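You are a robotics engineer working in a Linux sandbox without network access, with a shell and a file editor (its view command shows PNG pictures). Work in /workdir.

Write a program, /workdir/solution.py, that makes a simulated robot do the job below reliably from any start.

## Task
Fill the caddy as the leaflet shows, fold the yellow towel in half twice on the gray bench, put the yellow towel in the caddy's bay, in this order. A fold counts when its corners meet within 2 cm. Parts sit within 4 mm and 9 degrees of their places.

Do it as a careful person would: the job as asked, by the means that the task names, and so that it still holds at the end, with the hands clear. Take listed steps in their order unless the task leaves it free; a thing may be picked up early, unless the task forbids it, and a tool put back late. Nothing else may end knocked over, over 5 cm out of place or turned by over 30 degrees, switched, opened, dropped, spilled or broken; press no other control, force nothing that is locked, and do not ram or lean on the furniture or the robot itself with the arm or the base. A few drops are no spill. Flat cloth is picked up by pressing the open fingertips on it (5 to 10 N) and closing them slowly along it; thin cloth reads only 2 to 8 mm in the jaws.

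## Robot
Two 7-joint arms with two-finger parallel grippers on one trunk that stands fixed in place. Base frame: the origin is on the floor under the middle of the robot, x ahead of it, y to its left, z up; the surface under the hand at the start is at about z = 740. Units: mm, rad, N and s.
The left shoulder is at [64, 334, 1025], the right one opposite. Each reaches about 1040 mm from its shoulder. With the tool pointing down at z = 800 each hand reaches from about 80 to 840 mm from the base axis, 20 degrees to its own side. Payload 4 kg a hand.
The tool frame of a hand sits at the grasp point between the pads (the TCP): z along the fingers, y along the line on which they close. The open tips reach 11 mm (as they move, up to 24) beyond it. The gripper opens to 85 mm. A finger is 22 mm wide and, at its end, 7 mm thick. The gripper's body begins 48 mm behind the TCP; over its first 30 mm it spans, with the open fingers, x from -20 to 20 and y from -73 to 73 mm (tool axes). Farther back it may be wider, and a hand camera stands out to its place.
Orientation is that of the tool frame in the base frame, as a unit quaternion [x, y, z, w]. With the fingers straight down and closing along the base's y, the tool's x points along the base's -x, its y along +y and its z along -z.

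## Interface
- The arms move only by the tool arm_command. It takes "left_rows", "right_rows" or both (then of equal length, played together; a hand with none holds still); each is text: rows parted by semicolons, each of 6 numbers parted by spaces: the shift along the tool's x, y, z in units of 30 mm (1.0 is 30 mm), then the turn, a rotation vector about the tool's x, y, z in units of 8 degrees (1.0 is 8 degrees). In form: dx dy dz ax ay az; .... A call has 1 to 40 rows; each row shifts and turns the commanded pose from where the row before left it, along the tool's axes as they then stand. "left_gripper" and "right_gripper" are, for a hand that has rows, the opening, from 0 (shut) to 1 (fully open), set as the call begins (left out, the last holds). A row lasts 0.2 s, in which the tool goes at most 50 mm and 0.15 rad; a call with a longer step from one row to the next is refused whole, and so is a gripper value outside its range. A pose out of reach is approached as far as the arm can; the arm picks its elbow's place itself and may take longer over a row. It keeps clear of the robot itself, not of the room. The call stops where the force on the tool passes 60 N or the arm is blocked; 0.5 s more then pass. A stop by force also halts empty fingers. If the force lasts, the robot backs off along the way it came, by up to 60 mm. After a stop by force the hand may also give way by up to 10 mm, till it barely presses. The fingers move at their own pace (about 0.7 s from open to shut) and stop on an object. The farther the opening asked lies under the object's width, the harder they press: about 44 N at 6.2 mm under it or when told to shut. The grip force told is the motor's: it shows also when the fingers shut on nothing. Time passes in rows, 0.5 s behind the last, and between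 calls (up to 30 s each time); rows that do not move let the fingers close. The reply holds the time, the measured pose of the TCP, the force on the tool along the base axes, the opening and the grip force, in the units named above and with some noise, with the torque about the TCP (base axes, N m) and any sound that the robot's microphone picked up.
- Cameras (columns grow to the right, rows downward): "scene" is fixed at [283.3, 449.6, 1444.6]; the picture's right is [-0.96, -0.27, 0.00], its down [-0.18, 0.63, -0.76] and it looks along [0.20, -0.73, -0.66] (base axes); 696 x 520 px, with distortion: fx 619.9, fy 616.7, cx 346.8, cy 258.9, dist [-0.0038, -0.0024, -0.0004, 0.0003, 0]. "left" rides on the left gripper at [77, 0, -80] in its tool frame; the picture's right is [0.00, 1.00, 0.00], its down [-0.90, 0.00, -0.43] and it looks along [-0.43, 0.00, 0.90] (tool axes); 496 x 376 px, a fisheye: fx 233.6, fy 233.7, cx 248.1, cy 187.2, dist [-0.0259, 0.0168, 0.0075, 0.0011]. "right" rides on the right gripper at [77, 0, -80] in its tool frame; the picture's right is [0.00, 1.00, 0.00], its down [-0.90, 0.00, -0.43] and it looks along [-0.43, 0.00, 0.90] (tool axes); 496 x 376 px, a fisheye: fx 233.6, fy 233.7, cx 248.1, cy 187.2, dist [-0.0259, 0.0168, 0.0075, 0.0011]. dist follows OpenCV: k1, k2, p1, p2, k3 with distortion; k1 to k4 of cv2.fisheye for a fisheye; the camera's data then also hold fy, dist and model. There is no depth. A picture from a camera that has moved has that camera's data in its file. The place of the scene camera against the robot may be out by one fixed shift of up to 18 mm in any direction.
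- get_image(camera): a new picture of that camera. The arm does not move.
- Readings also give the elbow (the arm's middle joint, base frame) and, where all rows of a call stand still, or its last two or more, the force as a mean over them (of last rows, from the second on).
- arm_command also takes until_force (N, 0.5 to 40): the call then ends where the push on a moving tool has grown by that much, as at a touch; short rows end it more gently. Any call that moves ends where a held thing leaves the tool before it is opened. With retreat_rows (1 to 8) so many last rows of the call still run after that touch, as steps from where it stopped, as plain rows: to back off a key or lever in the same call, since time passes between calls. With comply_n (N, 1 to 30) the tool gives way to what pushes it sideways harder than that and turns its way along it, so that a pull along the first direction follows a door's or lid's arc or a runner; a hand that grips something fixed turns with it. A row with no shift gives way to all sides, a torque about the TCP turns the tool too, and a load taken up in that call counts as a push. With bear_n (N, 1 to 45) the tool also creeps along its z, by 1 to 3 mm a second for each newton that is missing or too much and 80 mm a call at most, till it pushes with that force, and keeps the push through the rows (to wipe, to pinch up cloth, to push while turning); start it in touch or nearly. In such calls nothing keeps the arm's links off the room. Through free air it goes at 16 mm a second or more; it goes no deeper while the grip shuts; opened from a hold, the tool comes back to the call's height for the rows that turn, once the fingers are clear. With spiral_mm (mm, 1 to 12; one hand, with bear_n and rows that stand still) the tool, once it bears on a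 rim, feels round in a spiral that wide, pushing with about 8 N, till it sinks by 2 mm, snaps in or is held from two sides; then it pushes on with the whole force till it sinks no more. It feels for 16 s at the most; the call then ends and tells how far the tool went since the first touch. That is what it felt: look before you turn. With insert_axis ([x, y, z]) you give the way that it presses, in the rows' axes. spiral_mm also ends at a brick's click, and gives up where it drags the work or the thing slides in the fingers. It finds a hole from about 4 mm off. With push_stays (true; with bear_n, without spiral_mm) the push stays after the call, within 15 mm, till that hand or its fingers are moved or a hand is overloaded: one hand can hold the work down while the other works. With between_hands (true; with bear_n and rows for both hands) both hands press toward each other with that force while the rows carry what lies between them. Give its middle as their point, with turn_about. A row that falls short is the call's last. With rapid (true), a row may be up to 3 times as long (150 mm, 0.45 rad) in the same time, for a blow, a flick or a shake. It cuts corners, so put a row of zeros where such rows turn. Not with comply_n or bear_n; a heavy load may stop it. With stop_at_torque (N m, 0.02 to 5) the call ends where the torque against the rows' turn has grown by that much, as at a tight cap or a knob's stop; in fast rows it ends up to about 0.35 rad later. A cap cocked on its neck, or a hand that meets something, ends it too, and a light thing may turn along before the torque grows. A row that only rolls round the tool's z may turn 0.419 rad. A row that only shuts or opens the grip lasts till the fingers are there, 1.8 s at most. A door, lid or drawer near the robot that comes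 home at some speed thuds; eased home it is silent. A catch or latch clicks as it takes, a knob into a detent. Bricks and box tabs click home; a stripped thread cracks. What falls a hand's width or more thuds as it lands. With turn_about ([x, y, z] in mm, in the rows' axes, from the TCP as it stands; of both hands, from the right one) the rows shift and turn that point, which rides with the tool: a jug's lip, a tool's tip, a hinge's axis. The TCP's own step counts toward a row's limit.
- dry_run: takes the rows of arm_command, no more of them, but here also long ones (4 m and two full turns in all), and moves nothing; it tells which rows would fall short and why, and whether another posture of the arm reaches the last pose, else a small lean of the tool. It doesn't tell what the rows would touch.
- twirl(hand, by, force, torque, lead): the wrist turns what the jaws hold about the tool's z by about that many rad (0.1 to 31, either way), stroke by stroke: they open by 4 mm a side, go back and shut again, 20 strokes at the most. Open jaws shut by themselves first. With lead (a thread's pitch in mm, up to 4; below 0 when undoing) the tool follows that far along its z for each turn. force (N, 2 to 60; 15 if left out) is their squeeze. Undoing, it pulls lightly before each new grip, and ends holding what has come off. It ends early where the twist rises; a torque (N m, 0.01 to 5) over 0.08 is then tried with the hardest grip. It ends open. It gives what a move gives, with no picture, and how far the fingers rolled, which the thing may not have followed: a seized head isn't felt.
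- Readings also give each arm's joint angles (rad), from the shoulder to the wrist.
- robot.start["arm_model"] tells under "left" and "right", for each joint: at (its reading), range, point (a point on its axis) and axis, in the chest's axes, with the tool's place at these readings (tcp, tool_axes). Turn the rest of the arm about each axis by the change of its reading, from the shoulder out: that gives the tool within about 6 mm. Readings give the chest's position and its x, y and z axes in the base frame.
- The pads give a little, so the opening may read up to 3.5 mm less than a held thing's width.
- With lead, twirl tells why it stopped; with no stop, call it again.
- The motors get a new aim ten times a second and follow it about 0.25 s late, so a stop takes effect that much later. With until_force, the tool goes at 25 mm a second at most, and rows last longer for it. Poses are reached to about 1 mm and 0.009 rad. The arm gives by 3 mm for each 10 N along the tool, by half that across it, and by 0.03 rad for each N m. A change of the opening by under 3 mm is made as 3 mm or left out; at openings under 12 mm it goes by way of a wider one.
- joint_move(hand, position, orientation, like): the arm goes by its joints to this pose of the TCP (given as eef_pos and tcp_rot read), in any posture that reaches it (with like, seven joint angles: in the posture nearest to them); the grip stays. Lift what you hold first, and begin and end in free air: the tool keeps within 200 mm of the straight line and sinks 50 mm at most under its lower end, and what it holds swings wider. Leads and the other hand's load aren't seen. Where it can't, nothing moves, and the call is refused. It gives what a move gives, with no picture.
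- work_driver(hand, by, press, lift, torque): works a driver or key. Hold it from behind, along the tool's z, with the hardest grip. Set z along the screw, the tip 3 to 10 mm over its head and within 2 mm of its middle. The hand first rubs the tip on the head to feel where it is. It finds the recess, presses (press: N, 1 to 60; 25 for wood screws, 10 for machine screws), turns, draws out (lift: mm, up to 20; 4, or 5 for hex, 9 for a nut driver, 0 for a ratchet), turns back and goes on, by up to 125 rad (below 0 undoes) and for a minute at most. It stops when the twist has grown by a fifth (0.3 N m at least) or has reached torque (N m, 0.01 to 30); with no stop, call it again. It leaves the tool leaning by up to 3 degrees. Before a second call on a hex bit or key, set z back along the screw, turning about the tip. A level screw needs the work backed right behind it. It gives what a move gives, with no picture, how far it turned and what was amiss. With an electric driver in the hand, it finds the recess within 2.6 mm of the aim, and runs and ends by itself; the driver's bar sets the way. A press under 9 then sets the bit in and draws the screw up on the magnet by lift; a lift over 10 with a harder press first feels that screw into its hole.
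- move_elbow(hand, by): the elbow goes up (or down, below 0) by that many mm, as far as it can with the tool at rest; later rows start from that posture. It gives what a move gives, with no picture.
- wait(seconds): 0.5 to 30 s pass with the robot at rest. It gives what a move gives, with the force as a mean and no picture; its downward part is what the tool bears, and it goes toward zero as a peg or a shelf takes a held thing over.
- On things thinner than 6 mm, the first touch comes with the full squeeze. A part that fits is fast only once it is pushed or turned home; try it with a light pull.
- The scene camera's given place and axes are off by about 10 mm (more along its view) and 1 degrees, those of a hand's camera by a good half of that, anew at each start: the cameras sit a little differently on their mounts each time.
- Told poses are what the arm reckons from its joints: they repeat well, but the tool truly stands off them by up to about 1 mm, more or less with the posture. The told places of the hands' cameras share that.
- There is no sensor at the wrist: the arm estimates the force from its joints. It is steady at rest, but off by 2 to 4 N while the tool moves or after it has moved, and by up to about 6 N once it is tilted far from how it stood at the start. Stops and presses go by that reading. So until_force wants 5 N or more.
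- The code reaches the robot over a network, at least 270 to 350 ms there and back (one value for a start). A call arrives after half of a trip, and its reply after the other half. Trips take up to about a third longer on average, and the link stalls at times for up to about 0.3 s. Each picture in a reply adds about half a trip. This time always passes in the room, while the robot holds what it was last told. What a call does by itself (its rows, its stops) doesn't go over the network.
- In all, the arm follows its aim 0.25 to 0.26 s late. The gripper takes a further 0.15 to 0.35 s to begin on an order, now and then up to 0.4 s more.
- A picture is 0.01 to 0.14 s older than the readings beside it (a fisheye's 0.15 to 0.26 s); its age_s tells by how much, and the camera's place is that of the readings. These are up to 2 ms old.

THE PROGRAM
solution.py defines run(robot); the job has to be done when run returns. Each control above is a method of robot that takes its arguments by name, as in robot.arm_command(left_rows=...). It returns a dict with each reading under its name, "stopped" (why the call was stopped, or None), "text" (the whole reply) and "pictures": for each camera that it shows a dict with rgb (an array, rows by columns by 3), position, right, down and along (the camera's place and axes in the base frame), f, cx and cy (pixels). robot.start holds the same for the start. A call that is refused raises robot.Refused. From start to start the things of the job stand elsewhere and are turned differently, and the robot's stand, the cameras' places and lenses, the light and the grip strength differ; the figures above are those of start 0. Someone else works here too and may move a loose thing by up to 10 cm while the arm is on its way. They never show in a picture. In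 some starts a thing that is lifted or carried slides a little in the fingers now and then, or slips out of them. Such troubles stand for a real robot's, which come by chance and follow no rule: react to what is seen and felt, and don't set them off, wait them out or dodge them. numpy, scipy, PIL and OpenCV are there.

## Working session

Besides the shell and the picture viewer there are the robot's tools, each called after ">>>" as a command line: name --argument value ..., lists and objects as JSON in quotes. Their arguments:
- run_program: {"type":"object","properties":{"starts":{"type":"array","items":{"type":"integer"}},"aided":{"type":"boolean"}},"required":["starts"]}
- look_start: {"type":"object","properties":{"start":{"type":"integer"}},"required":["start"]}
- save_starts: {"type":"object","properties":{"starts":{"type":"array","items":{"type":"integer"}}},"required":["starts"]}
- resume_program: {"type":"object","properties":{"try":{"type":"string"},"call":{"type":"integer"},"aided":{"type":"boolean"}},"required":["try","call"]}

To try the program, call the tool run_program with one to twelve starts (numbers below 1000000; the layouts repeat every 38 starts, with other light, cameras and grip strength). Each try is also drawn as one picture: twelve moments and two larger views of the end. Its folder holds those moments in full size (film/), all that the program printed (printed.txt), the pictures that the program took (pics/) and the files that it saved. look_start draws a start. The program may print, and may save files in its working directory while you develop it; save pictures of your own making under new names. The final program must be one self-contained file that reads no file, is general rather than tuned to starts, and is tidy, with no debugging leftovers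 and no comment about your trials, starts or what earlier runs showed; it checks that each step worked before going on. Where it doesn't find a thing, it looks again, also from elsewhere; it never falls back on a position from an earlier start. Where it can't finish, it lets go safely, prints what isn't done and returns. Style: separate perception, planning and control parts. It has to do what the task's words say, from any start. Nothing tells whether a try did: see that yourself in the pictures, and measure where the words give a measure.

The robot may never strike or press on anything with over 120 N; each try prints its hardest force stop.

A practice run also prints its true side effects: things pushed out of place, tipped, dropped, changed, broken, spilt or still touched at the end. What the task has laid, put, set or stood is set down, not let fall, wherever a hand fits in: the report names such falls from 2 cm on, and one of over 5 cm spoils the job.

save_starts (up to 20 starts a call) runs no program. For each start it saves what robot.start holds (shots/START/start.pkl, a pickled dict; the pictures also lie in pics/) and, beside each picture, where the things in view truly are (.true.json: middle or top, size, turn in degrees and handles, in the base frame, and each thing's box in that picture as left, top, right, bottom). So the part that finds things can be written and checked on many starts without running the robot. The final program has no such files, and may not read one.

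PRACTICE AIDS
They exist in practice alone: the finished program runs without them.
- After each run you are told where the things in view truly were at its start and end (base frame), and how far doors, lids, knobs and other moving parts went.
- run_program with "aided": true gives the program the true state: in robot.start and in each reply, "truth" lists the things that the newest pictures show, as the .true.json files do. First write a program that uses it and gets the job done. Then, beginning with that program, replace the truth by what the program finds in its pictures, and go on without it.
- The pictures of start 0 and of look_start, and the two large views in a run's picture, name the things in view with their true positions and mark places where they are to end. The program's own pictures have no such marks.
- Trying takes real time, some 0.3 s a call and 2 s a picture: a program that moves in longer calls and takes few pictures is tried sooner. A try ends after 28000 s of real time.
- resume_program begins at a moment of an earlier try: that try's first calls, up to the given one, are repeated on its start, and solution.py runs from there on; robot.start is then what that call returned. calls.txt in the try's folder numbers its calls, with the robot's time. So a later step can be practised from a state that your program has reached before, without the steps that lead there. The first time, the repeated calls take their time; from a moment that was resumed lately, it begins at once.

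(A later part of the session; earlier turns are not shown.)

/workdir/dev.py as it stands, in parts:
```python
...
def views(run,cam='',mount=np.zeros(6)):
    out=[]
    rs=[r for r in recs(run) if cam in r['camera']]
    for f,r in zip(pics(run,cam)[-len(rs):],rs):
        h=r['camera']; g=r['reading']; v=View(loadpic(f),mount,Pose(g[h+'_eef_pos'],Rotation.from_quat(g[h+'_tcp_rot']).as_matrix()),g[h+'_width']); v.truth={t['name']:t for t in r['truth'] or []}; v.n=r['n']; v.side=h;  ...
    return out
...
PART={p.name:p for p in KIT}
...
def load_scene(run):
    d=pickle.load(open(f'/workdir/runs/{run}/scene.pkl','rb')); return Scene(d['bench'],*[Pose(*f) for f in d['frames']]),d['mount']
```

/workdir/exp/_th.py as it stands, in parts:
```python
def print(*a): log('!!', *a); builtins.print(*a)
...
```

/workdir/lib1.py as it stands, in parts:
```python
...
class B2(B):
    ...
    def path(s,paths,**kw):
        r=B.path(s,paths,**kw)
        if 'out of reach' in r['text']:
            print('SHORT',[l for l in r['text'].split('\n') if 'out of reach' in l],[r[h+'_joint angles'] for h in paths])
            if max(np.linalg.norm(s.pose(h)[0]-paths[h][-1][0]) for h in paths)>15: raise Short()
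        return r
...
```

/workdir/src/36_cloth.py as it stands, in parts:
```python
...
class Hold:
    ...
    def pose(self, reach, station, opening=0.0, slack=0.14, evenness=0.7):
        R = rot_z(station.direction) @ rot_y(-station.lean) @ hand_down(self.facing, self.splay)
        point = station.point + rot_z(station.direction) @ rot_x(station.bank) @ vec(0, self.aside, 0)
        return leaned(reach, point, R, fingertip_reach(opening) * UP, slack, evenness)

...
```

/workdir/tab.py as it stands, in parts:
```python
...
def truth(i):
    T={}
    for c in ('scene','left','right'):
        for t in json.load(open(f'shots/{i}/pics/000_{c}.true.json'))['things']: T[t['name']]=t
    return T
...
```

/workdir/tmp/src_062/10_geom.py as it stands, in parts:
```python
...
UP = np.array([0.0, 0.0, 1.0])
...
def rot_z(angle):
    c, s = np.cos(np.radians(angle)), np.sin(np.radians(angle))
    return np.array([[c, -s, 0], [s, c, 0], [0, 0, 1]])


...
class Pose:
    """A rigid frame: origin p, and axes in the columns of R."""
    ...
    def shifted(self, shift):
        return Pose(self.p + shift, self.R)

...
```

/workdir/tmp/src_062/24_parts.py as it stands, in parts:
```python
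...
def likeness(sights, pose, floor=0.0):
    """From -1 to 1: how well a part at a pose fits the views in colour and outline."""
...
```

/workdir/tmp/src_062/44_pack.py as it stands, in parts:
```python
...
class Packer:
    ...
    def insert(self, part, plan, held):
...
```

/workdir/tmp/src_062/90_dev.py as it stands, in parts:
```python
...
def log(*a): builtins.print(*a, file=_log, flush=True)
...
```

View /workdir/tmp/m.png

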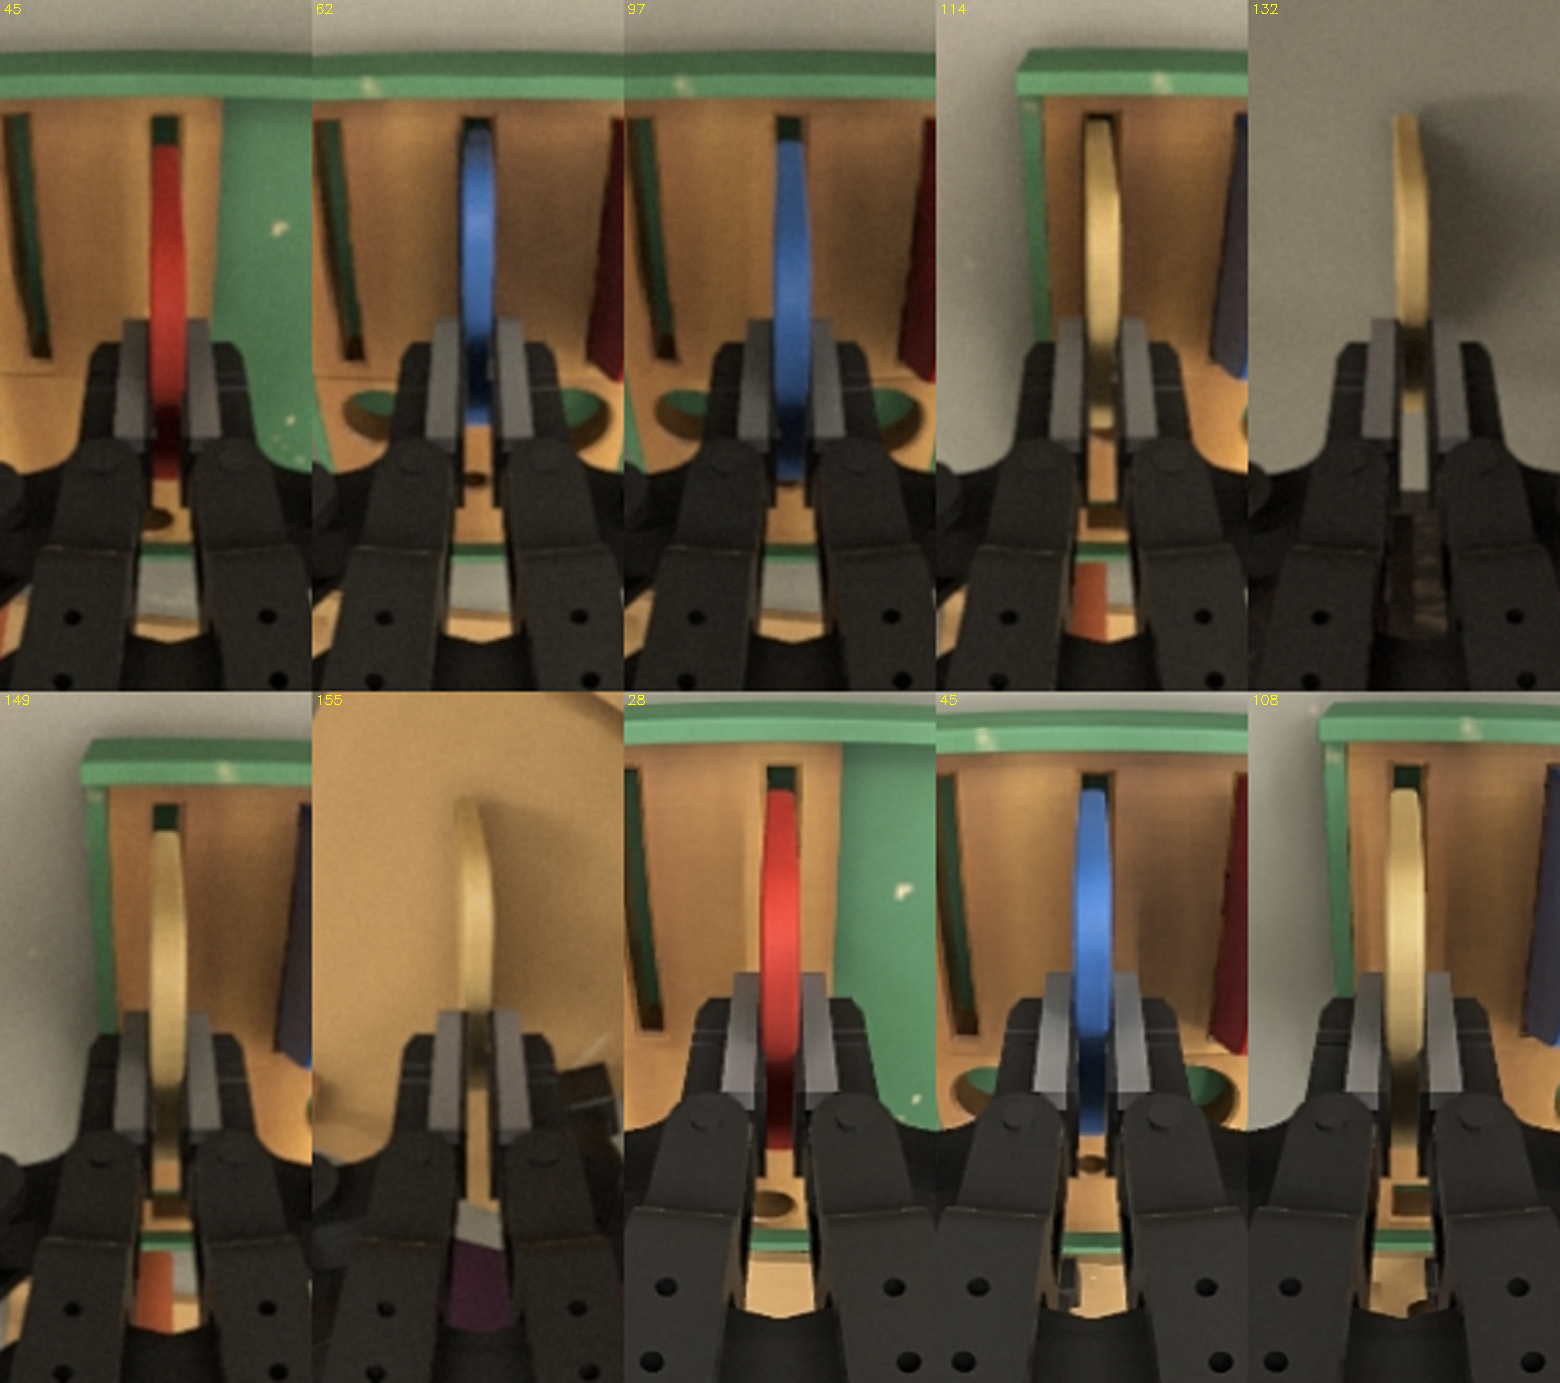

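```bash
cd /workdir; cat src/32_room.py; cat > tmp/hb2.py <<'E'
import sys; sys.path.insert(0,'/workdir')
from dev import *
for run in ('063_start97','063_start76','063_start85','063_start64'):
    sc,mount=load_scene(run); V={v.n:v for v in views(run,mount=mount)}
    part=None; last=None
    for l in open(f'/workdir/runs/{run}/log.txt'):
        m=re.match(r'#(\d+) img',l)
        if m: last=int(m[1])
        m=re.match(r'>> PLAN (\w+ \w+)',l)
        if m: part=PART[m[1]]
        m=re.match(r'> held (\w+) \[(.*?)\] L([-\d.]+) err\[(.*?)\] tilt ([\d.]+)/(\d+)',l)
        if m and int(m[6])<20:
            v=V[last]; t=v.truth[part.name]; e=np.array([float(x) for x in m[4].split()])
            R=rot_z(t['yaw']+90); pose=Pose(np.array(t['centre'])+e-R@part.middle,R)
            sights=sc.sights(part,[v],v.tool.p)
            ss=np.arange(-12,27,3.)
            print(run[-2:],last,f'{part.name:14s} {e[2]:5.1f}',' '.join(f'{100*likeness(sights,pose.shifted(-s*UP)):3.0f}'+('|' if s==0 else '') for s in ss))
E
python3 tmp/hb2.py
```

```text
# ============================================================================
# Planning: room for the hand
# ============================================================================

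def box_surface(box, spacing):
    axes = [np.linspace(low, high, int(np.ceil((high - low) / spacing)) + 1) for low, high in np.reshape(box, (3, 2))]
    points = np.stack(np.meshgrid(*axes, indexing="ij"), axis=-1)
    shell = np.ones(points.shape[:3], bool)
    shell[1:-1, 1:-1, 1:-1] = False
    return points[shell]


@lru_cache(maxsize=None)
def hand_points(opening):
    """Points on the fingers and on the rest of the hand, in the tool frame."""
    boxes = hand_boxes(opening)
    return (np.vstack([box_surface(box, 6) for box in boxes[:4]]),
            np.vstack([box_surface(box, 12) for box in boxes[4:]]))


class Relief:
    """The heights of all things on the bench, widened by several margins. What stays above it is free."""

    MARGINS = (1.0, 4.0, 8.0, 14.0)

    def __init__(self, scene, without=None, extra=()):
        self.grid = Grid(0, 1300, -1200, 800, 2.0)
        top = np.full(self.grid.x.shape, BENCH_Z, np.float32)
        shapes = [*scene.furniture(), *scene.part_shapes(without), *extra]
        for shape in sorted(shapes, key=lambda shape: shape[:, 2].max()):
            fill_hull(top, ((shape[:, :2] - self.grid.origin) / 2)[:, ::-1], float(shape[:, 2].max()))
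        walls = (self.grid.x > scene.bench[1] - 15) | (self.grid.y < scene.bench[2] + 15)
        self.tops = [np.where(walls, WALL_TOP, cv2.dilate(top, disc(margin / 2))) for margin in self.MARGINS]

    def cells(self, points):
        index = np.clip(np.round((points[..., :2] - self.grid.origin) / 2), 0, np.subtract(self.grid.x.shape, 1))
        return tuple(np.moveaxis(index.astype(int), -1, 0))

    def rise(self, poses, points):
        """For each margin and pose: how far points that ride on the pose must go up to be free."""
        p, R = stacked(poses)
        placed = points @ R.transpose(0, 2, 1) + p[:, None]
        cells = self.cells(placed)
        return np.array([(top[cells] - placed[..., 2]).max(axis=1) for top in self.tops])

    def free_spots(self, scene, count=7):
        """Points of flat, bare tops with room round them, the handiest first; none on the towel's side."""
        inner = scene.on_bench(self.grid.points(BENCH_Z), 15) & (self.grid.y < scene.caddy.p[1] + CADDY_HALF[1])
        room = sum(2 * cv2.distanceTransform(np.uint8(inner & (self.tops[0] == level)), cv2.DIST_L2, 3)
                   for level in (BENCH_Z, BOARD_Z, FLOOR_Z))
        away = np.hypot(self.grid.x - HANDY_PLACE[0], self.grid.y - HANDY_PLACE[1])
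        score = np.where(room > 45, np.minimum(room, 85) - 0.2 * away, -np.inf)
        for _ in range(count):
            cell = np.unravel_index(score.argmax(), score.shape)
            yield self.grid.place(*cell, self.tops[0][cell])
            score[np.hypot(self.grid.x - self.grid.x[cell], self.grid.y - self.grid.y[cell]) < 100] = -np.inf


def leg_over(reach, relief, start, goal, now, points):
    """Poses up, across and down to a goal that keep points of the tool frame over everything."""
    height = min(start.p[2], goal.p[2])
    for _ in range(3):
        stops = [pose.at_height(max(pose.p[2], height)) for pose in (start, goal)]
        across = [stops[0]] + reach.way(stops[0], stops[1:], now, 20.0)[0]
        lifts = relief.rise(across, points)[-1] + 12
        if lifts.max() < 1:
            return [stop for stop, end in zip(stops, (start, goal)) if stop.p[2] > end.p[2] + 1] + [goal]
        height = max(pose.p[2] + lift for pose, lift in zip(across, lifts) if lift > 0)
    return None


def route(reach, relief, start, goal, now, opening, load=None, least_slack=-0.03):
    """A dense path to a goal that keeps the hand and its load over everything, or None if the arm has none."""
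    points = np.vstack([*hand_points(round(opening)), *([] if load is None else [load])])
    middle = between(start, goal, 2)[0]
    inward = unit(at_height(reach.shoulder - middle.p, 0))
    neutral = hand_down(bearing(middle.R[:, 1]) + 90)
    best = (least_slack, None)
    for via in (None, Pose(middle.p, neutral), Pose(middle.p + 110 * inward, neutral), middle.shifted(-90 * inward)):
        ends = [start, goal] if via is None else [start, via.at_height(max(via.p[2], 900)), goal]
        legs = [leg_over(reach, relief, a, b, now, points) for a, b in zip(ends, ends[1:])]
        if all(legs):
            path, slack = reach.way(start, sum(legs, []), now)
            if slack > 0.03:
                return path
            best = max(best, (slack, path), key=lambda entry: entry[0])
    return best[1]


def overhead_poses(reach, pose):
    """Poses in reach, high enough to swing the hand freely, over a pose or drawn in from it."""
    inward = unit(at_height(reach.shoulder - pose.p, 0))
    for pull in (0, 70, 140, 210, -80):
        high = pose.shifted(pull * inward).at_height(max(pose.p[2], SAFE_Z))
        if reach.ease([high]) > 0.1:
            yield high


97 45 red rib          0.0   4   6   1  -1  -1|   1   1  -3  -6  -7  -7  -8  -8
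97 62 blue rib        19.3   8   9   4   3   2|   4   4  -1  -2  -3  -2  -2  -0
97 80 blue rib        18.2  26  23  23  21  20|  18  18  17  14  13  12  11   9
97 97 blue rib         0.2   5   4   0  -2  -2|   0  -1  -4  -5  -6  -8  -8  -6
97 114 bamboo rib      17.6  13  15  10   9   8|  11  12   7   6   5   4   5   4
97 132 bamboo rib      22.5  32  30  28  26  24|  22  20  18  17  16  14  14  14
97 149 bamboo rib       2.5   6  10   6   4   3|   4   6   5   1   1  -0  -2  -2
97 155 bamboo rib      25.5  22  23  23  26  23|  22  22  21  20  20  18  17  16
76 28 red rib         -0.1  43  42  44  46  52|  48  49  48  52  54  55  55  56
76 45 blue rib         5.4  44  46  52  54  60|  65  70  71  70  66  67  68  66
76 51 blue rib         5.6  29  29  30  32  36|  40  39  41  42  43  45  46  46
76 68 blue rib         5.4  45  48  53  56  63|  68  72  69  68  67  64  63  62
76 74 blue rib         5.0  49  51  54  58  61|  66  66  65  61  58  55  53  51
76 91 blue rib         0.3  47  48  52  51  55|  57  58  59  62  63  64  64  61
76 108 bamboo rib       0.3  27  30  29  33  39|  43  45  43  44  45  43  41  42
76 131 slip jar        -0.2  10  10  17  22  43|  35  27  22  18  15  18  10   6
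76 156 texture roller  -0.8   4  11  18  20  32|  18  17  14  14  15  18  14  12
76 173 round stamp     -0.4  28  26  29  33  50|  36  32  32  29  25  30  23  20
76 191 square stamp    -0.2  34  29  30  32  45|  36  32  32  30  29  28  22  21
76 209 slip brush      -0.1  15  18  23  26  26|  31  23  21  20  16  16  14  11
85 49 red rib         -0.5  36  35  36  38  36|  36  38  38  39  39  42  43  42
85 67 blue rib         0.1  45  44  45  45  42|  41  41  40  39  40  41  43  43
85 84 bamboo rib       0.6  27  29  35  34  32|  33  34  35  34  33  34  35  34
85 107 slip jar        -0.1 -17  -9 -15 -11   1|  -6  -8  -7  -5 -16 -15 -17 -19
85 143 texture roller  -0.6  15  19  23  33  40|  26  20  18  16  17  23  21  14
85 160 round stamp     -0.5   9  14  14  19  47|  23  20  22  24  26  30  26  19
85 177 square stamp     0.2  24  29  32  32  55|  37  33  31  30  30  38  27  19
85 197 slip brush       0.1  21  23  22  24  25|  27  19  17  18  14  17  14  15
64 44 red rib          0.6  46  46  48  50  56|  55  53  52  51  53  51  53  53
64 61 blue rib        -0.2  58  59  61  64  71|  64  61  59  58  59  57  58  57
64 78 bamboo rib      -0.0  37  39  40  44  44|  43  40  37  37  35  35  36  37
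64 96 slip jar         0.5  18  20  23  39  56|  30  28  25  22  19  20  21  14
64 113 texture roller   0.2  36  37  41  51  61|  49  46  46  45  45  51  50  44
64 130 round stamp      0.4  17  26  28  38  49|  26  26  26  25  26  32  34  22
64 183 square stamp    -1.0   8  15  22  28  48|  39  28  23  15   9   2  -2  -5
64 200 square stamp     0.3  20  17  21  29  35|  26  17  15  13   8  14   4   6
64 218 slip brush       0.5  25  26  26  26  28|  31  22  17  16  14  16  15  14
```

```bash
cd /workdir; wc -l src/*; cat build.sh; cat src/44_pack.py
```

```text
    11 src/00_head.py
   110 src/10_geom.py
   150 src/15_models.py
   179 src/20_view.py
   235 src/22_furniture.py
   293 src/24_parts.py
   190 src/26_scene.py
   176 src/28_towel.py
   106 src/30_kin.py
    98 src/32_room.py
   195 src/34_grips.py
   225 src/36_cloth.py
   158 src/40_arm.py
   124 src/42_survey.py
   181 src/44_pack.py
   356 src/46_fold.py
    33 src/50_job.py
    39 src/90_dev.py
  2859 total
#!/bin/bash
# build.sh [experiment...]: concatenate the sources into solution.py
cd /workdir
if [ -n "$1" ]; then cat $(ls src/[0-8]*.py) src/90_dev.py $(for e in "$@"; do echo exp/$e.py; done) > solution.py; else cat $(ls src/[0-8]*.py) > solution.py; fi
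python3 -m py_compile solution.py && wc -l solution.py
python3 tmp/names.py
# ============================================================================
# Control: filling the caddy
# ============================================================================

HOLE_DEPTH = INSERT_Z - FLOOR_Z
# Where a part is tried if it lands on its hole's rim: along the pads, and across them.
PROBES = ((0, 0), (1.6, 0), (-1.6, 0), (0, 1.3), (0, -1.3), (3.2, 0), (-3.2, 0), (4.8, 0), (-4.8, 0))
BLADE_PROBES = ((0, 0), (0, 1.3), (0, -1.3), (1.8, 0), (-1.8, 0))


class Packer:
    """Takes the parts to their holes, one by one."""

    def __init__(self, arm, scene):
        self.arm, self.scene = arm, scene
        self.misses = []  # the grasps that have led to trouble

    def fill(self):
        for _ in range(3):
            for part in KIT:
                self.seat(part)
            if self.check():
                return
        raise Trouble("the parts do not stay in their holes")

    def seat(self, part):
        for sway in (5, 5, 5, 5, 12, 12, 12, 12, 12):
            if self.scene.is_seated(part, sway):
                return
            self.advance(part)
        raise Trouble(f"the {part.name} could not be set in its hole")

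    def check(self):
        """Look the filled caddy over; a part that it does not show is sought."""
        arm, scene = self.arm, self.scene
        watch_caddy(arm, scene)
        views = [view_caddy(arm, scene, aside, 260) for aside in (-110, 110)]
        for part in KIT:
            if scene.finding_in_hole(part, views).likeness < 0.2:
                self.find_again(part, scene.hole(part).p, 170)
        return all(map(scene.is_seated, KIT))

    def advance(self, part):
        """Move a part once, and find out where that has left it."""
        arm, scene = self.arm, self.scene
        found = scene.parts[part]
        if tilt_of(found.pose) > 3 and not found.inspected:
            self.find_again(part, found.pose.apply(part.middle), 60)
        plan = plan_step(arm.reach, scene, part, self.misses)
        if plan is None:
            raise Trouble(f"there is no way to take hold of the {part.name}")
        try:
            held = self.pick(part, plan)
            if distance(plan.target.p, scene.hole(part).p) < 1:
                self.insert(part, plan, held)
            else:
                self.set_down(part, plan.grip, plan.target, held)
        except Trouble as trouble:
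            print(f"{part.name}: {trouble}")
            self.misses.append(plan.start @ plan.grip.tool)
            last = arm.pose.p if part not in scene.parts else scene.parts[part].pose.p
            self.let_go(part)
            self.find_again(part, last, 170)

    def find_again(self, part, near, radius):
        if not inspect(self.arm, self.scene, part, near, radius):
            comb_bench(self.arm, self.scene, part)

    def let_go(self, part):
        """Open the jaws, after lowering whatever is still in them till it rests, and rise."""
        arm = self.arm
        if part not in self.scene.parts and arm.holds():
            arm.move(arm.pose.at_height(BENCH_Z), until_force=8)
        arm.set_opening(min(arm.width + 16, FULL_OPENING))
        arm.shift(max(880 - arm.pose.p[2], 20) * UP, step=25)

    def sighted(self, part, plan, views, allowance=0.0):
        """Keep a plan on its part, which the last of the views must still show; tells the pose of the grasp."""
        before = self.scene.parts[part]
        if not self.scene.confirm(part, views[-1:], allowance):
            raise Trouble("it is not where it was")
        if len(views) > 1:
            self.scene.parts[part] = before
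            self.scene.confirm(part, views, allowance)
        plan.start = self.scene.parts[part].pose @ before.pose.inverse() @ plan.start
        return plan.start @ plan.grip.tool

    def pick(self, part, plan):
        """Grip a part and lift it off; tells its pose in the tool frame."""
        arm, grip, relief = self.arm, plan.grip, Relief(self.scene)
        above = (plan.start @ grip.tool).shifted(70 * UP)
        arm.go(beside(arm.reach, above, 70) if part.is_slim else above, relief, grip.opening)
        views = [arm.look()]
        grasp = self.sighted(part, plan, views)
        arm.move(grasp.shifted(70 * UP), grasp.shifted(55 * UP), settle=0)
        if arm.move(grasp, until_force=12):
            raise Trouble("the fingers met something")
        grasp = self.sighted(part, plan, views + [arm.look()], 0.17)
        if not arm.is_at(grasp, 1.5):
            arm.move(grasp, step=4)
        held = centred(part, arm.pose.inverse() @ plan.start, grip)
        arm.set_opening(0)
        if abs(arm.width - grip.width) > 3.5:
            raise Trouble("the jaws did not close on it")
        del self.scene.parts[part]
        arm.shift(25 * UP, step=12, settle=0)
        return held

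    def carry(self, part, target, held):
        """Bring a held part over a target pose; tells a view from there and how it now sits in the fingers."""
        arm = self.arm
        arm.go((target @ held.inverse()).shifted(32 * UP), Relief(self.scene), load=held.apply(part.vertices))
        view = arm.look()
        if not arm.holds():
            raise Trouble("it slipped from the fingers")
        return view, self.scene.held_pose(part, view, held)

    def insert(self, part, plan, held):
        arm, scene = self.arm, self.scene
        target = scene.caddy.inverse() @ plan.target
        for _ in range(3):
            view, held = self.carry(part, scene.caddy @ target, held)
            if not scene.confirm_caddy(view, part.shapes(arm.pose @ held)):
                find_caddy_again(arm, scene, held.apply(part.vertices))
            place = scene.caddy @ target @ held.inverse()
            if arm.is_at(place.shifted(32 * UP), 8):
                break
        if not self.feel_into_hole(part, place):
            arm.shift(25 * UP, step=12)
            grip = replace(plan.grip, tool=held.inverse())
            aside, _ = best_target(arm.reach, Relief(scene), grip, aside_targets(arm.reach, scene, part, 0), arm.joints)
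            if aside is None:
                raise Trouble("it did not go into its hole")
            return self.set_down(part, grip, aside, held)
        scene.parts[part] = Finding(scene.hole(part), 0.0, False)
        if not scene.confirm_in_hole(part, self.release(plan.grip)):
            scene.parts[part].pose = scene.hole(part).shifted(10 * UP)
            raise Trouble("it does not stand in its hole")

    def feel_into_hole(self, part, place):
        """Lower a held part into its hole, trying round about if it lands on the rim.

        A blade that stops part way down has turned in the fingers on an end of its slot.
        """
        arm = self.arm
        across = unit(at_height(place.R[:, 1], 0))
        for along, sideways in BLADE_PROBES if part.is_blade else PROBES:
            bottom = place.shifted(along * np.cross(across, UP) + sideways * across)
            arm.move(bottom.shifted((HOLE_DEPTH + 4) * UP), step=8)
            for force in (8, 14):
                arm.move(bottom.shifted(-3 * UP), until_force=force)
                short = arm.pose.p[2] - bottom.p[2]
                if not 2.5 < short < HOLE_DEPTH - 3:
                    break
            if not arm.holds():
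                raise Trouble("it slipped from the fingers")
            if short < HOLE_DEPTH - 4:
                return short < 2.5 or not part.is_blade
            arm.shift(5 * UP, settle=0)
        return False

    def set_down(self, part, grip, target, held):
        _, held = self.carry(part, target, held)
        place = target @ held.inverse()
        self.arm.move(place.shifted(16 * UP), step=10, settle=0)
        self.arm.move(place.shifted(-8 * UP), until_force=15 if part.is_blade else 7)
        self.scene.parts[part] = Finding(target, 0.0, True, inspected=True)
        if not self.scene.confirm(part, self.release(grip)):
            raise Trouble("it is not as it was set down")

    def release(self, grip):
        """Ease off, open the jaws and rise; tells two views of what they held."""
        arm = self.arm
        arm.move(arm.pose, settle=0)
        arm.set_opening(grip.release)
        arm.shift(85 * UP, step=20)
        views = [arm.look()]
        arm.go(beside(arm.reach, arm.aim, 90), Relief(self.scene))
        return views + [arm.look()]
```

```bash
cd /workdir; cat src/34_grips.py; cat src/26_scene.py
```

```text
# ============================================================================
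# Planning: how to take a part and put it somewhere
# ============================================================================

MARGIN_COSTS = np.array([5.0, 2.0, 0.6, 0.0])
AWKWARD = 9.0     # cost beyond which a part is rather stood up first than taken straight to its hole
PAD_DEPTH = 11.0  # how far from the fingertips the pads meet a part


@dataclass
class Grip:
    """A way to hold a part: the tool's pose in the part's frame, and the jaws' openings."""
    tool: Pose
    width: float
    opening: float
    cost: float = 0.0

    @property
    def release(self):
        return min(self.width + 12, FULL_OPENING)


@dataclass
class Transfer:
    """A grip on a part that is at `start` and is to go to `target`."""
    grip: Grip
    start: Pose
    target: Pose
    cost: float


def grips(part, pose):
    """Grips with the fingers across the part and pointing down, more or less."""
    def grip(point, R, width, extra, cost):
        tool = Pose(point, R).backed(fingertip_reach(width) - PAD_DEPTH)
        return Grip(tool, width, min(width + extra, FULL_OPENING), cost + 0.8 * (extra < 20))

    upward = pose.R[2]
    upright = abs(upward[2]) > 0.95
    if part.is_blade:
        spins, holds = ((0, 180), ((12, BLADE_LENGTH),)) if abs(upward[0]) > 0.9 else ((90, -90), part.holds)
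    else:
        spins, holds = range(0, 360, 15) if upright else bearing(upward) + vec(0, 180, 18, -18, 162, 198), part.holds
    for spin, lean in itertools.product(spins, range(-180, 180, 15 if upright and not part.is_blade else 5)):
        R = hand_down(spin, lean)
        if (pose.R @ R)[2, 2] < -0.5:
            for (rank, (height, width)), extra in itertools.product(enumerate(holds), (22, 10)):
                if not part.has_flats(height) or abs(wrap(spin, 90)) < 5:
                    yield grip(height * UP, R, width, extra, 0.2 * rank ** 2 + 3 * abs((pose.R @ R)[2, 1]))
    if not (upright or part.is_blade) and part.height < FULL_OPENING - 15:
        for side, lean, aside, extra in itertools.product((90, -90), range(-45, 46, 15), (0, 6, -6), (22, 10)):
            R = pose.R.T @ hand_down(bearing(pose.R[:, 2]) + side, lean)
            yield grip(part.middle + aside * R[:, 0], R, part.height, extra, 2 + abs(aside) / 6)


def posture_cost(reach, poses):
    """How awkward tool poses are for the arm; infinite out of its reach."""
    q, slack = reach.posture(poses)
    R = stacked(poses)[1]
    lean, camera_low = np.arccos(np.clip(-R[:, 2, 2], -1, 1)), np.maximum(-R[:, 2, 0], 0)
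    cost = (4 * np.maximum(0.5 - slack, 0) + 1.5 * lean ** 2 + camera_low + 0.4 * np.abs(q[:, 4])
            + 0.12 * q[:, 6] ** 2 + 4 * np.maximum(0.45 - np.abs(q[:, 5]), 0))
    return np.where(slack > 0.04, cost, np.inf), q


def approach_cost(reach, poses):
    """The same for tool poses that the hand comes down to."""
    cost, q = posture_cost(reach, poses)
    p, R = stacked(poses)
    for lift in (50, 100):
        elbow = reach.joints(p + lift * UP, R)[0][:, 3]
        cost[reach.limit[3] - np.abs(elbow) < 0.07] = np.inf
    return cost, q


def room_cost(reliefs, poses, opening, width):
    """How tight tool poses are; infinite where the hand would touch. The fingers may go round the part."""
    fingers, body = hand_points(opening)
    fingers = np.vstack([fingers, hand_points(width)[0]])
    free = (reliefs[0].rise(poses, fingers) < -0.9) & (reliefs[1].rise(poses, body) < -8)
    return np.where(free, MARGIN_COSTS[:, None], np.inf).min(axis=0)


def raised_off_floor(grip, part, pose):
    """The grip with the fingertips kept over what the part rests on; None if too little of it is then held."""
    tool, floor = pose @ grip.tool, pose.apply(part.vertices)[:, 2].min()
    lowest = min(tool.apply(box_corners(*pad))[:, 2].min() for pad in hand_boxes(grip.width)[:2])
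    lift = max(floor + 1.5 - lowest, 0)
    bite = tool.apply(vec(0, 0, fingertip_reach(grip.width) - PAD_DEPTH))[2] - lowest - lift
    if bite < 1.4:
        return None
    tool = pose.inverse() @ tool.shifted(lift * UP)
    return Grip(tool, grip.width, grip.opening, grip.cost + 0.3 * max(7 - bite, 0))


def feasible_grips(reach, reliefs, part, pose):
    """The best grips of each kind that the arm can take, each with its cost and joint angles."""
    options = [raised_off_floor(grip, part, pose) for grip in grips(part, pose)]
    kinds = {}
    for grip in filter(None, options):
        kinds.setdefault((grip.opening, grip.width), []).append(grip)
    found = []
    for (opening, width), kind in kinds.items():
        poses = [pose @ grip.tool for grip in kind]
        cost, q = approach_cost(reach, poses)
        cost = cost + room_cost(reliefs, poses, opening, width) + [grip.cost for grip in kind]
        found += [entry for entry in zip(cost, kind, q) if np.isfinite(entry[0])]
    return sorted(found, key=lambda entry: entry[0])


def best_target(reach, relief, grip, targets, now):
    """Of (pose, cost) pairs for a gripped part, the pose best reached from joint angles `now`, and its cost."""
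    poses = [target @ grip.tool for target, _ in targets]
    cost, q = approach_cost(reach, poses)
    bends_back = q[:, 5] * now[5] < 0
    cost = cost + 0.25 * np.abs(q - now)[:, 4:].sum(axis=1) + 3 * bends_back + [extra for _, extra in targets]
    best = [index for index in np.argsort(cost)[:30] if np.isfinite(cost[index])]
    if not best:
        return None, np.inf
    cost = cost[best] + room_cost((relief, relief), [poses[index] for index in best], grip.release, grip.width)
    return targets[best[cost.argmin()]][0], cost.min()


def plan_transfer(reach, scene, part, misses, targets):
    """The cheapest way to take a part to one of the targets, or None. Grasps like those that missed cost more."""
    reliefs = Relief(scene, without=part), Relief(scene)
    pose, best = scene.parts[part].pose, Transfer(None, None, None, np.inf)
    for start in (pose, reversed_pose(part, pose)) if part.is_reversible else (pose,):
        for cost, grip, q in feasible_grips(reach, reliefs, part, start)[:150]:
            cost += 3 * sum((start @ grip.tool).is_near(miss, 30, 0.4) for miss in misses)
            if cost < best.cost:
                target, placing = best_target(reach, reliefs[0], grip, targets, q)
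                if cost + placing < best.cost:
                    best = Transfer(grip, start, target, cost + placing)
    return best if best.grip else None


def centred(part, held, grip):
    """A part's pose in the tool frame once the closing pads have centred and squared it."""
    closing, axis = vec(0, 1, 0), held.R[:, 2]
    on_faces = part.is_blade or abs(axis @ closing) > 0.9
    across = held.R @ grip.tool.R[:, 1] if on_faces else unit(closing - axis * (axis @ closing))
    pads = held.apply(grip.tool.apply(vec(0, 0, 12)))
    return held.turned(rot_vector(swing_between(across, closing)), pads).shifted(-pads[1] * closing)


def vantage(reach, relief, point, camera, now, facing=None):
    """A tool pose with the camera at or near a place from which it sees a point well, or None."""
    inward = unit(at_height(reach.shoulder - camera, 0))
    poses, costs = [], []
    for pull, turn, lean in itertools.product((0, 60, 130, 220), range(-180, 180, 15), range(0, 61, 10)):
        R, place = hand_down(turn, lean), camera + pull * inward
        aim = np.degrees(np.arccos(np.clip(R @ CAMERA_AIM @ unit(point - place), -1, 1)))
        if aim < 24:
            poses.append(Pose(place - R @ CAMERA_AT, R))
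            costs.append(pull / 30 + (aim / 16) ** 2 + (0 if facing is None else abs(wrap(turn - facing)) / 15))
    cost, q = posture_cost(reach, poses)
    cost = cost + costs + 0.3 * np.abs(q - now)[:, 4:].sum(axis=1)
    cost[relief.rise(poses, np.vstack(hand_points(FULL_OPENING)))[-1] > -20] = np.inf
    return poses[cost.argmin()] if np.isfinite(cost.min()) else None


def beside(reach, pose, length):
    """A tool pose moved along the jaws' line, to the side that suits the arm."""
    poses = [pose.shifted(side * length * unit(at_height(pose.R[:, 1], 0))) for side in (1, -1)]
    return poses[posture_cost(reach, poses)[0].argmin()]


def hole_targets(scene, part):
    hole, turns = scene.hole(part), part.turns or 24
    return [(hole @ Pose(np.zeros(3), rot_z(360 * k / turns)), 0.0) for k in range(turns)]


def aside_targets(reach, scene, part, tilt):
    """Poses of a part standing (tilt 0) or lying on free spots, each with the cost of taking it up again."""
    targets = []
    for spot, yaw in itertools.product(Relief(scene, without=part).free_spots(scene), range(0, 360, 30)):
        pose = resting(part, rot_z(yaw) @ rot_y(tilt), spot, spot[2])
        hands = [hand_down(yaw + 180, 40), hand_down(yaw, -35)] if tilt else [hand_down(yaw + 90), hand_down(yaw - 90)]
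        targets.append((pose, posture_cost(reach, [Pose(spot + 35 * UP, R) for R in hands])[0].min()))
    return targets


def plan_step(reach, scene, part, misses):
    """A transfer into the part's hole or, failing that, one that leaves it better placed."""
    transfer_to = partial(plan_transfer, reach, scene, part, misses)
    plan = transfer_to(hole_targets(scene, part))
    if plan is not None and plan.cost < AWKWARD:
        return plan
    standing = transfer_to(aside_targets(reach, scene, part, 0))
    if plan is not None and (standing is None or standing.cost > plan.cost - 1 or tilt_of(plan.start) < 20):
        return plan
    return standing or transfer_to(aside_targets(reach, scene, part, part.lying))


# ============================================================================
# Perception: what is known about the things on the bench
# ============================================================================

LIKELY = 0.4  # least likeness at which a part counts as seen


def least_likeness(part):
    """Bamboo hardly stands out from the wood that it is expected on."""
    return LIKELY - 0.1 * (part.mark == "bamboo")


class Scene:
    """The places of the furniture and the parts, kept up to date from views."""

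    def __init__(self, bench, caddy, board, leaflet):
        self.bench, self.caddy, self.board, self.leaflet = bench, caddy, board, leaflet
        self.parts = {}

    def hole(self, part):
        return self.caddy @ Pose([*part.hole[:2], FLOOR_Z - BENCH_Z])

    def stand(self, part):
        return self.board @ Pose([*part.stand, BOARD_Z - BENCH_Z])

    def on_bench(self, points, margin=0.0):
        x0, x1, y0, y1 = self.bench
        x, y = points[..., 0], points[..., 1]
        return (x > x0 + margin) & (x < x1 - margin) & (y > y0 + margin) & (y < y1 - margin)

    def levels(self, point):
        """Heights of the flat tops on which a thing at this point may rest."""
        in_caddy, on_board = self.caddy.local(point)[:2], self.board.local(point)[:2]
        if (np.abs(in_caddy) < CADDY_HALF).all():
            return [INSERT_Z] if in_caddy[0] < INSERT_END else [FLOOR_Z]
        return [BENCH_Z, BOARD_Z] if (np.abs(on_board) < np.add(BOARD_HALF, 5)).all() else [BENCH_Z]

    def is_seated(self, part, sway=12.0):
        """Does a part stand in its hole, with its middle no more than `sway` out of the upright?"""
        if part not in self.parts:
            return False
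        pose, hole = self.parts[part].pose, self.hole(part)
        if part.is_reversible and tilt_of(pose) > 90:
            pose = reversed_pose(part, pose)
        turn = abs(wrap(pose.yaw - hole.yaw, 360 / part.turns)) if part.turns else 0.0
        return (distance(pose.p, hole.p) < 4.5 and max(tilt_of(pose), turn) < 9
                and distance(pose.apply(part.middle), hole.apply(part.middle)) < sway)

    def furniture(self):
        """Convex shapes of everything but the parts, the towel and the bench."""
        x, y = CADDY_HALF
        caddy = [(-x, x, -y, y, FLOOR_Z), (-x, INSERT_END, -y, y, INSERT_Z), (-x, WALL - x, -y, y, RIM_Z),
                 (x - WALL, x, -y, y, RIM_Z), (-x, x, -y, WALL - y, RIM_Z), (-x, x, y - WALL, y, RIM_Z)]
        x, y = BOARD_HALF
        board = [(-x, x, -y, y, BOARD_Z), (*RACK, RACK_Z), (*BRUSH_BLOCK, RACK_Z)]
        return [frame.apply(box_corners(*box[:4], 0, box[4] - BENCH_Z))
                for frame, boxes in ((self.caddy, caddy), (self.board, board)) for box in boxes] + self.leaflet_steps()

    def leaflet_steps(self):
        x, y = np.add(LEAFLET_HALF, 3)
        return [self.leaflet.apply(box_corners(x * (2 * s - 1), x, -y, y, 0, (s + 0.02) * LEAFLET_HEIGHT))
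                for s in np.arange(0, 1, 0.025)]

    def part_shapes(self, without=None):
        return [shape for part, found in self.parts.items() if part is not without for shape in part.shapes(found.pose)]

    def lookalikes(self, view, colour):
        """Mask of where a view has other things in this colour: the leaflet, wood, holes and the floor."""
        x, y = np.add(LEAFLET_HALF, 5)
        shapes = [self.leaflet.apply(np.vstack([box_corners(-x, x, -y, y, 0, 0)[::2],
                                                box_corners(x, x, -y, y, 0, LEAFLET_HEIGHT + 5)[:4]]))]
        if colour == "bamboo":
            furniture = self.furniture()
            shapes += [furniture[1], *furniture[6:9]]
        if colour in ("black", "brown"):
            shapes += [self.caddy.apply(box_corners(x - a, x + a, y - b, y + b, 20, 21))
                       for x, y, a, b in (part.hole for part in KIT)]
            return view.cover(shapes) | ~self.on_bench(view.ground, 4)
        return view.cover(shapes, 5)

    def sights(self, part, views, near=None):
        """The views' sights of a part. Other parts hide it; with `near`, only those in front of that point."""
        sights = []
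        for view in views:
            shapes = self.part_shapes(without=part)
            if near is not None:
                depth = distance(near, view.camera.p) + 10
                shapes = [shape for shape in shapes if distance(shape.mean(axis=0), view.camera.p) < depth]
            sights.append(Sight(view, part, view.cover(shapes, 3), partial(self.lookalikes, view)))
        return sights

    def confirm(self, part, views, allowance=0.0):
        """Renew a part's place if the views show it about where it was."""
        old = self.parts[part]
        sights = self.sights(part, views, old.pose.apply(part.middle))
        ways = ON_A_LEVEL if old.level else 0.4 * ANY_WAY
        options = [track(sights, old.pose, 0.3 * ways, old.floor, FINE), track(sights, old.pose, ways, old.floor)]
        scores = [likeness(sights, pose, old.floor) - 0.02 * min(distance(pose.p, old.pose.p), 4) for pose in options]
        if max(scores) < least_likeness(part) - allowance:
            return False
        pose = options[int(np.argmax(scores))]
        if part.is_blade and old.floor == RACK_Z:
            pose = self.place_in_rack(part, pose)
        self.parts[part] = replace(old, pose=pose, likeness=max(scores))
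        return True

    def place_in_rack(self, part, seen):
        """The coloured ribs tell where the rack is, and the rack tells where the bamboo rib is."""
        if part.mark == "bamboo":
            return self.stand(part) if distance(seen.p, self.stand(part).p) < 6 else seen
        self.board = self.board.shifted(seen.p - self.stand(part).p)
        return seen

    def finding_in_hole(self, part, views):
        """How a part that is in its hole stands or leans there."""
        hole, findings = self.hole(part), []
        sights = self.sights(part, views, hole.apply(part.middle))
        ways = np.vstack([0.05 * ON_A_LEVEL, turning_ways(part, hole, hole.p + 7 * UP, 0.05 * np.eye(3)[:2])])
        askew = sorted((hole @ pose for pose in part.askew()), key=lambda pose: -likeness(sights, pose, INSERT_Z))
        for start in [hole] + askew[:3]:
            pose = track(sights, start, ways, INSERT_Z, (5, 4, 3) + FINE)
            findings.append(Finding(pose, likeness(sights, pose, INSERT_Z), False, INSERT_Z, True))
        return max(findings, key=lambda finding: finding.likeness - 0.003 * tilt_of(finding.pose))

    def confirm_in_hole(self, part, views):
        self.parts[part] = self.finding_in_hole(part, views)
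        return self.parts[part].likeness > least_likeness(part) - 0.05 and self.is_seated(part)

    def confirm_caddy(self, view, held=(), guess=None):
        """Renew the caddy's place from a view, past the shapes of a held thing; False if it isn't there."""
        seated = [part for part in KIT if self.is_seated(part)]
        empty = [part for part in KIT if part not in seated]
        hidden = view.cover(self.part_shapes() + list(held), 7)
        if guess is not None:
            caddy = track_caddy(view, guess, empty, view.cover(held, 7), (9.0, 6.0, 4.0, 2.5, 1.75))
        else:
            caddy = track_caddy(view, self.caddy, empty, hidden) if view.camera.p[2] > INSERT_Z + 70 else self.caddy
        if caddy is None:
            return False
        for part in seated:
            self.parts[part].pose = caddy @ self.caddy.inverse() @ self.parts[part].pose
        self.caddy = caddy
        return True

    def held_pose(self, part, view, expected):
        """The pose of a held part in the tool frame: as expected, unless the view shows that it has slid.

        A blade is seen edge on, which tells too little.
        """
        if part.is_blade:
            return expected
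        tool = view.tool
        pose, sights = tool @ expected, self.sights(part, [view], tool.p)
        pads = tool.apply(vec(0, 0, 12))
        turns = np.array([0.12 * tool.R[:, 1]] + [0.12 * pose.R[:, 2]] * (part.turns == 4))
        ways = np.vstack([np.c_[4 * tool.R.T[[0, 2]], np.zeros((2, 3))], turning_ways(part, pose, pads, turns)])
        best, score = pose, likeness(sights, pose) + 0.15
        for turn in (np.zeros(3), *(2.5 * turns), *(-2.5 * turns)):
            seen = track(sights, pose.turned(rot_vector(turn), pads), ways)
            drift = np.abs(view.project(seen.apply(part.vertices)) - view.project(pose.apply(part.vertices))).max()
            if drift > 2.5 and likeness(sights, seen) > max(score, LIKELY):
                best, score = seen, likeness(sights, seen)
        return tool.inverse() @ best

    def seek(self, part, views, around=None, radius=0.0):
        """Search the views for a part, anywhere or round a point, and note its place if it is there."""
        self.parts.pop(part, None)
        x0, _, y0, _ = self.bench
        grid = Grid(x0 - 10, x0 + 640, y0, y0 + 1100, 3.0)
        allowed = np.abs(self.leaflet.local(grid.points(BENCH_Z))[..., :2]) > LEAFLET_HALF
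        allowed = allowed.any(axis=-1)
        if around is not None:
            allowed &= np.hypot(grid.x - around[0], grid.y - around[1]) < radius
        findings = search(self.sights(part, views), grid, allowed, self.levels)
        if around is not None and distance(around[:2], self.hole(part).p[:2]) < radius:
            findings.append(self.finding_in_hole(part, views))
        findings = [found for found in findings if found.likeness > LIKELY]
        if findings:
            self.parts[part] = max(findings, key=Finding.merit)
        return part in self.parts

    def check_stands(self, views):
        """Note which parts stand in the drying board."""
        for part in KIT:
            if part.stand and part not in self.parts:
                self.parts[part] = Finding(self.stand(part), 0.0, True, RACK_Z)
                if not self.confirm(part, views, 0.05):
                    del self.parts[part]
```

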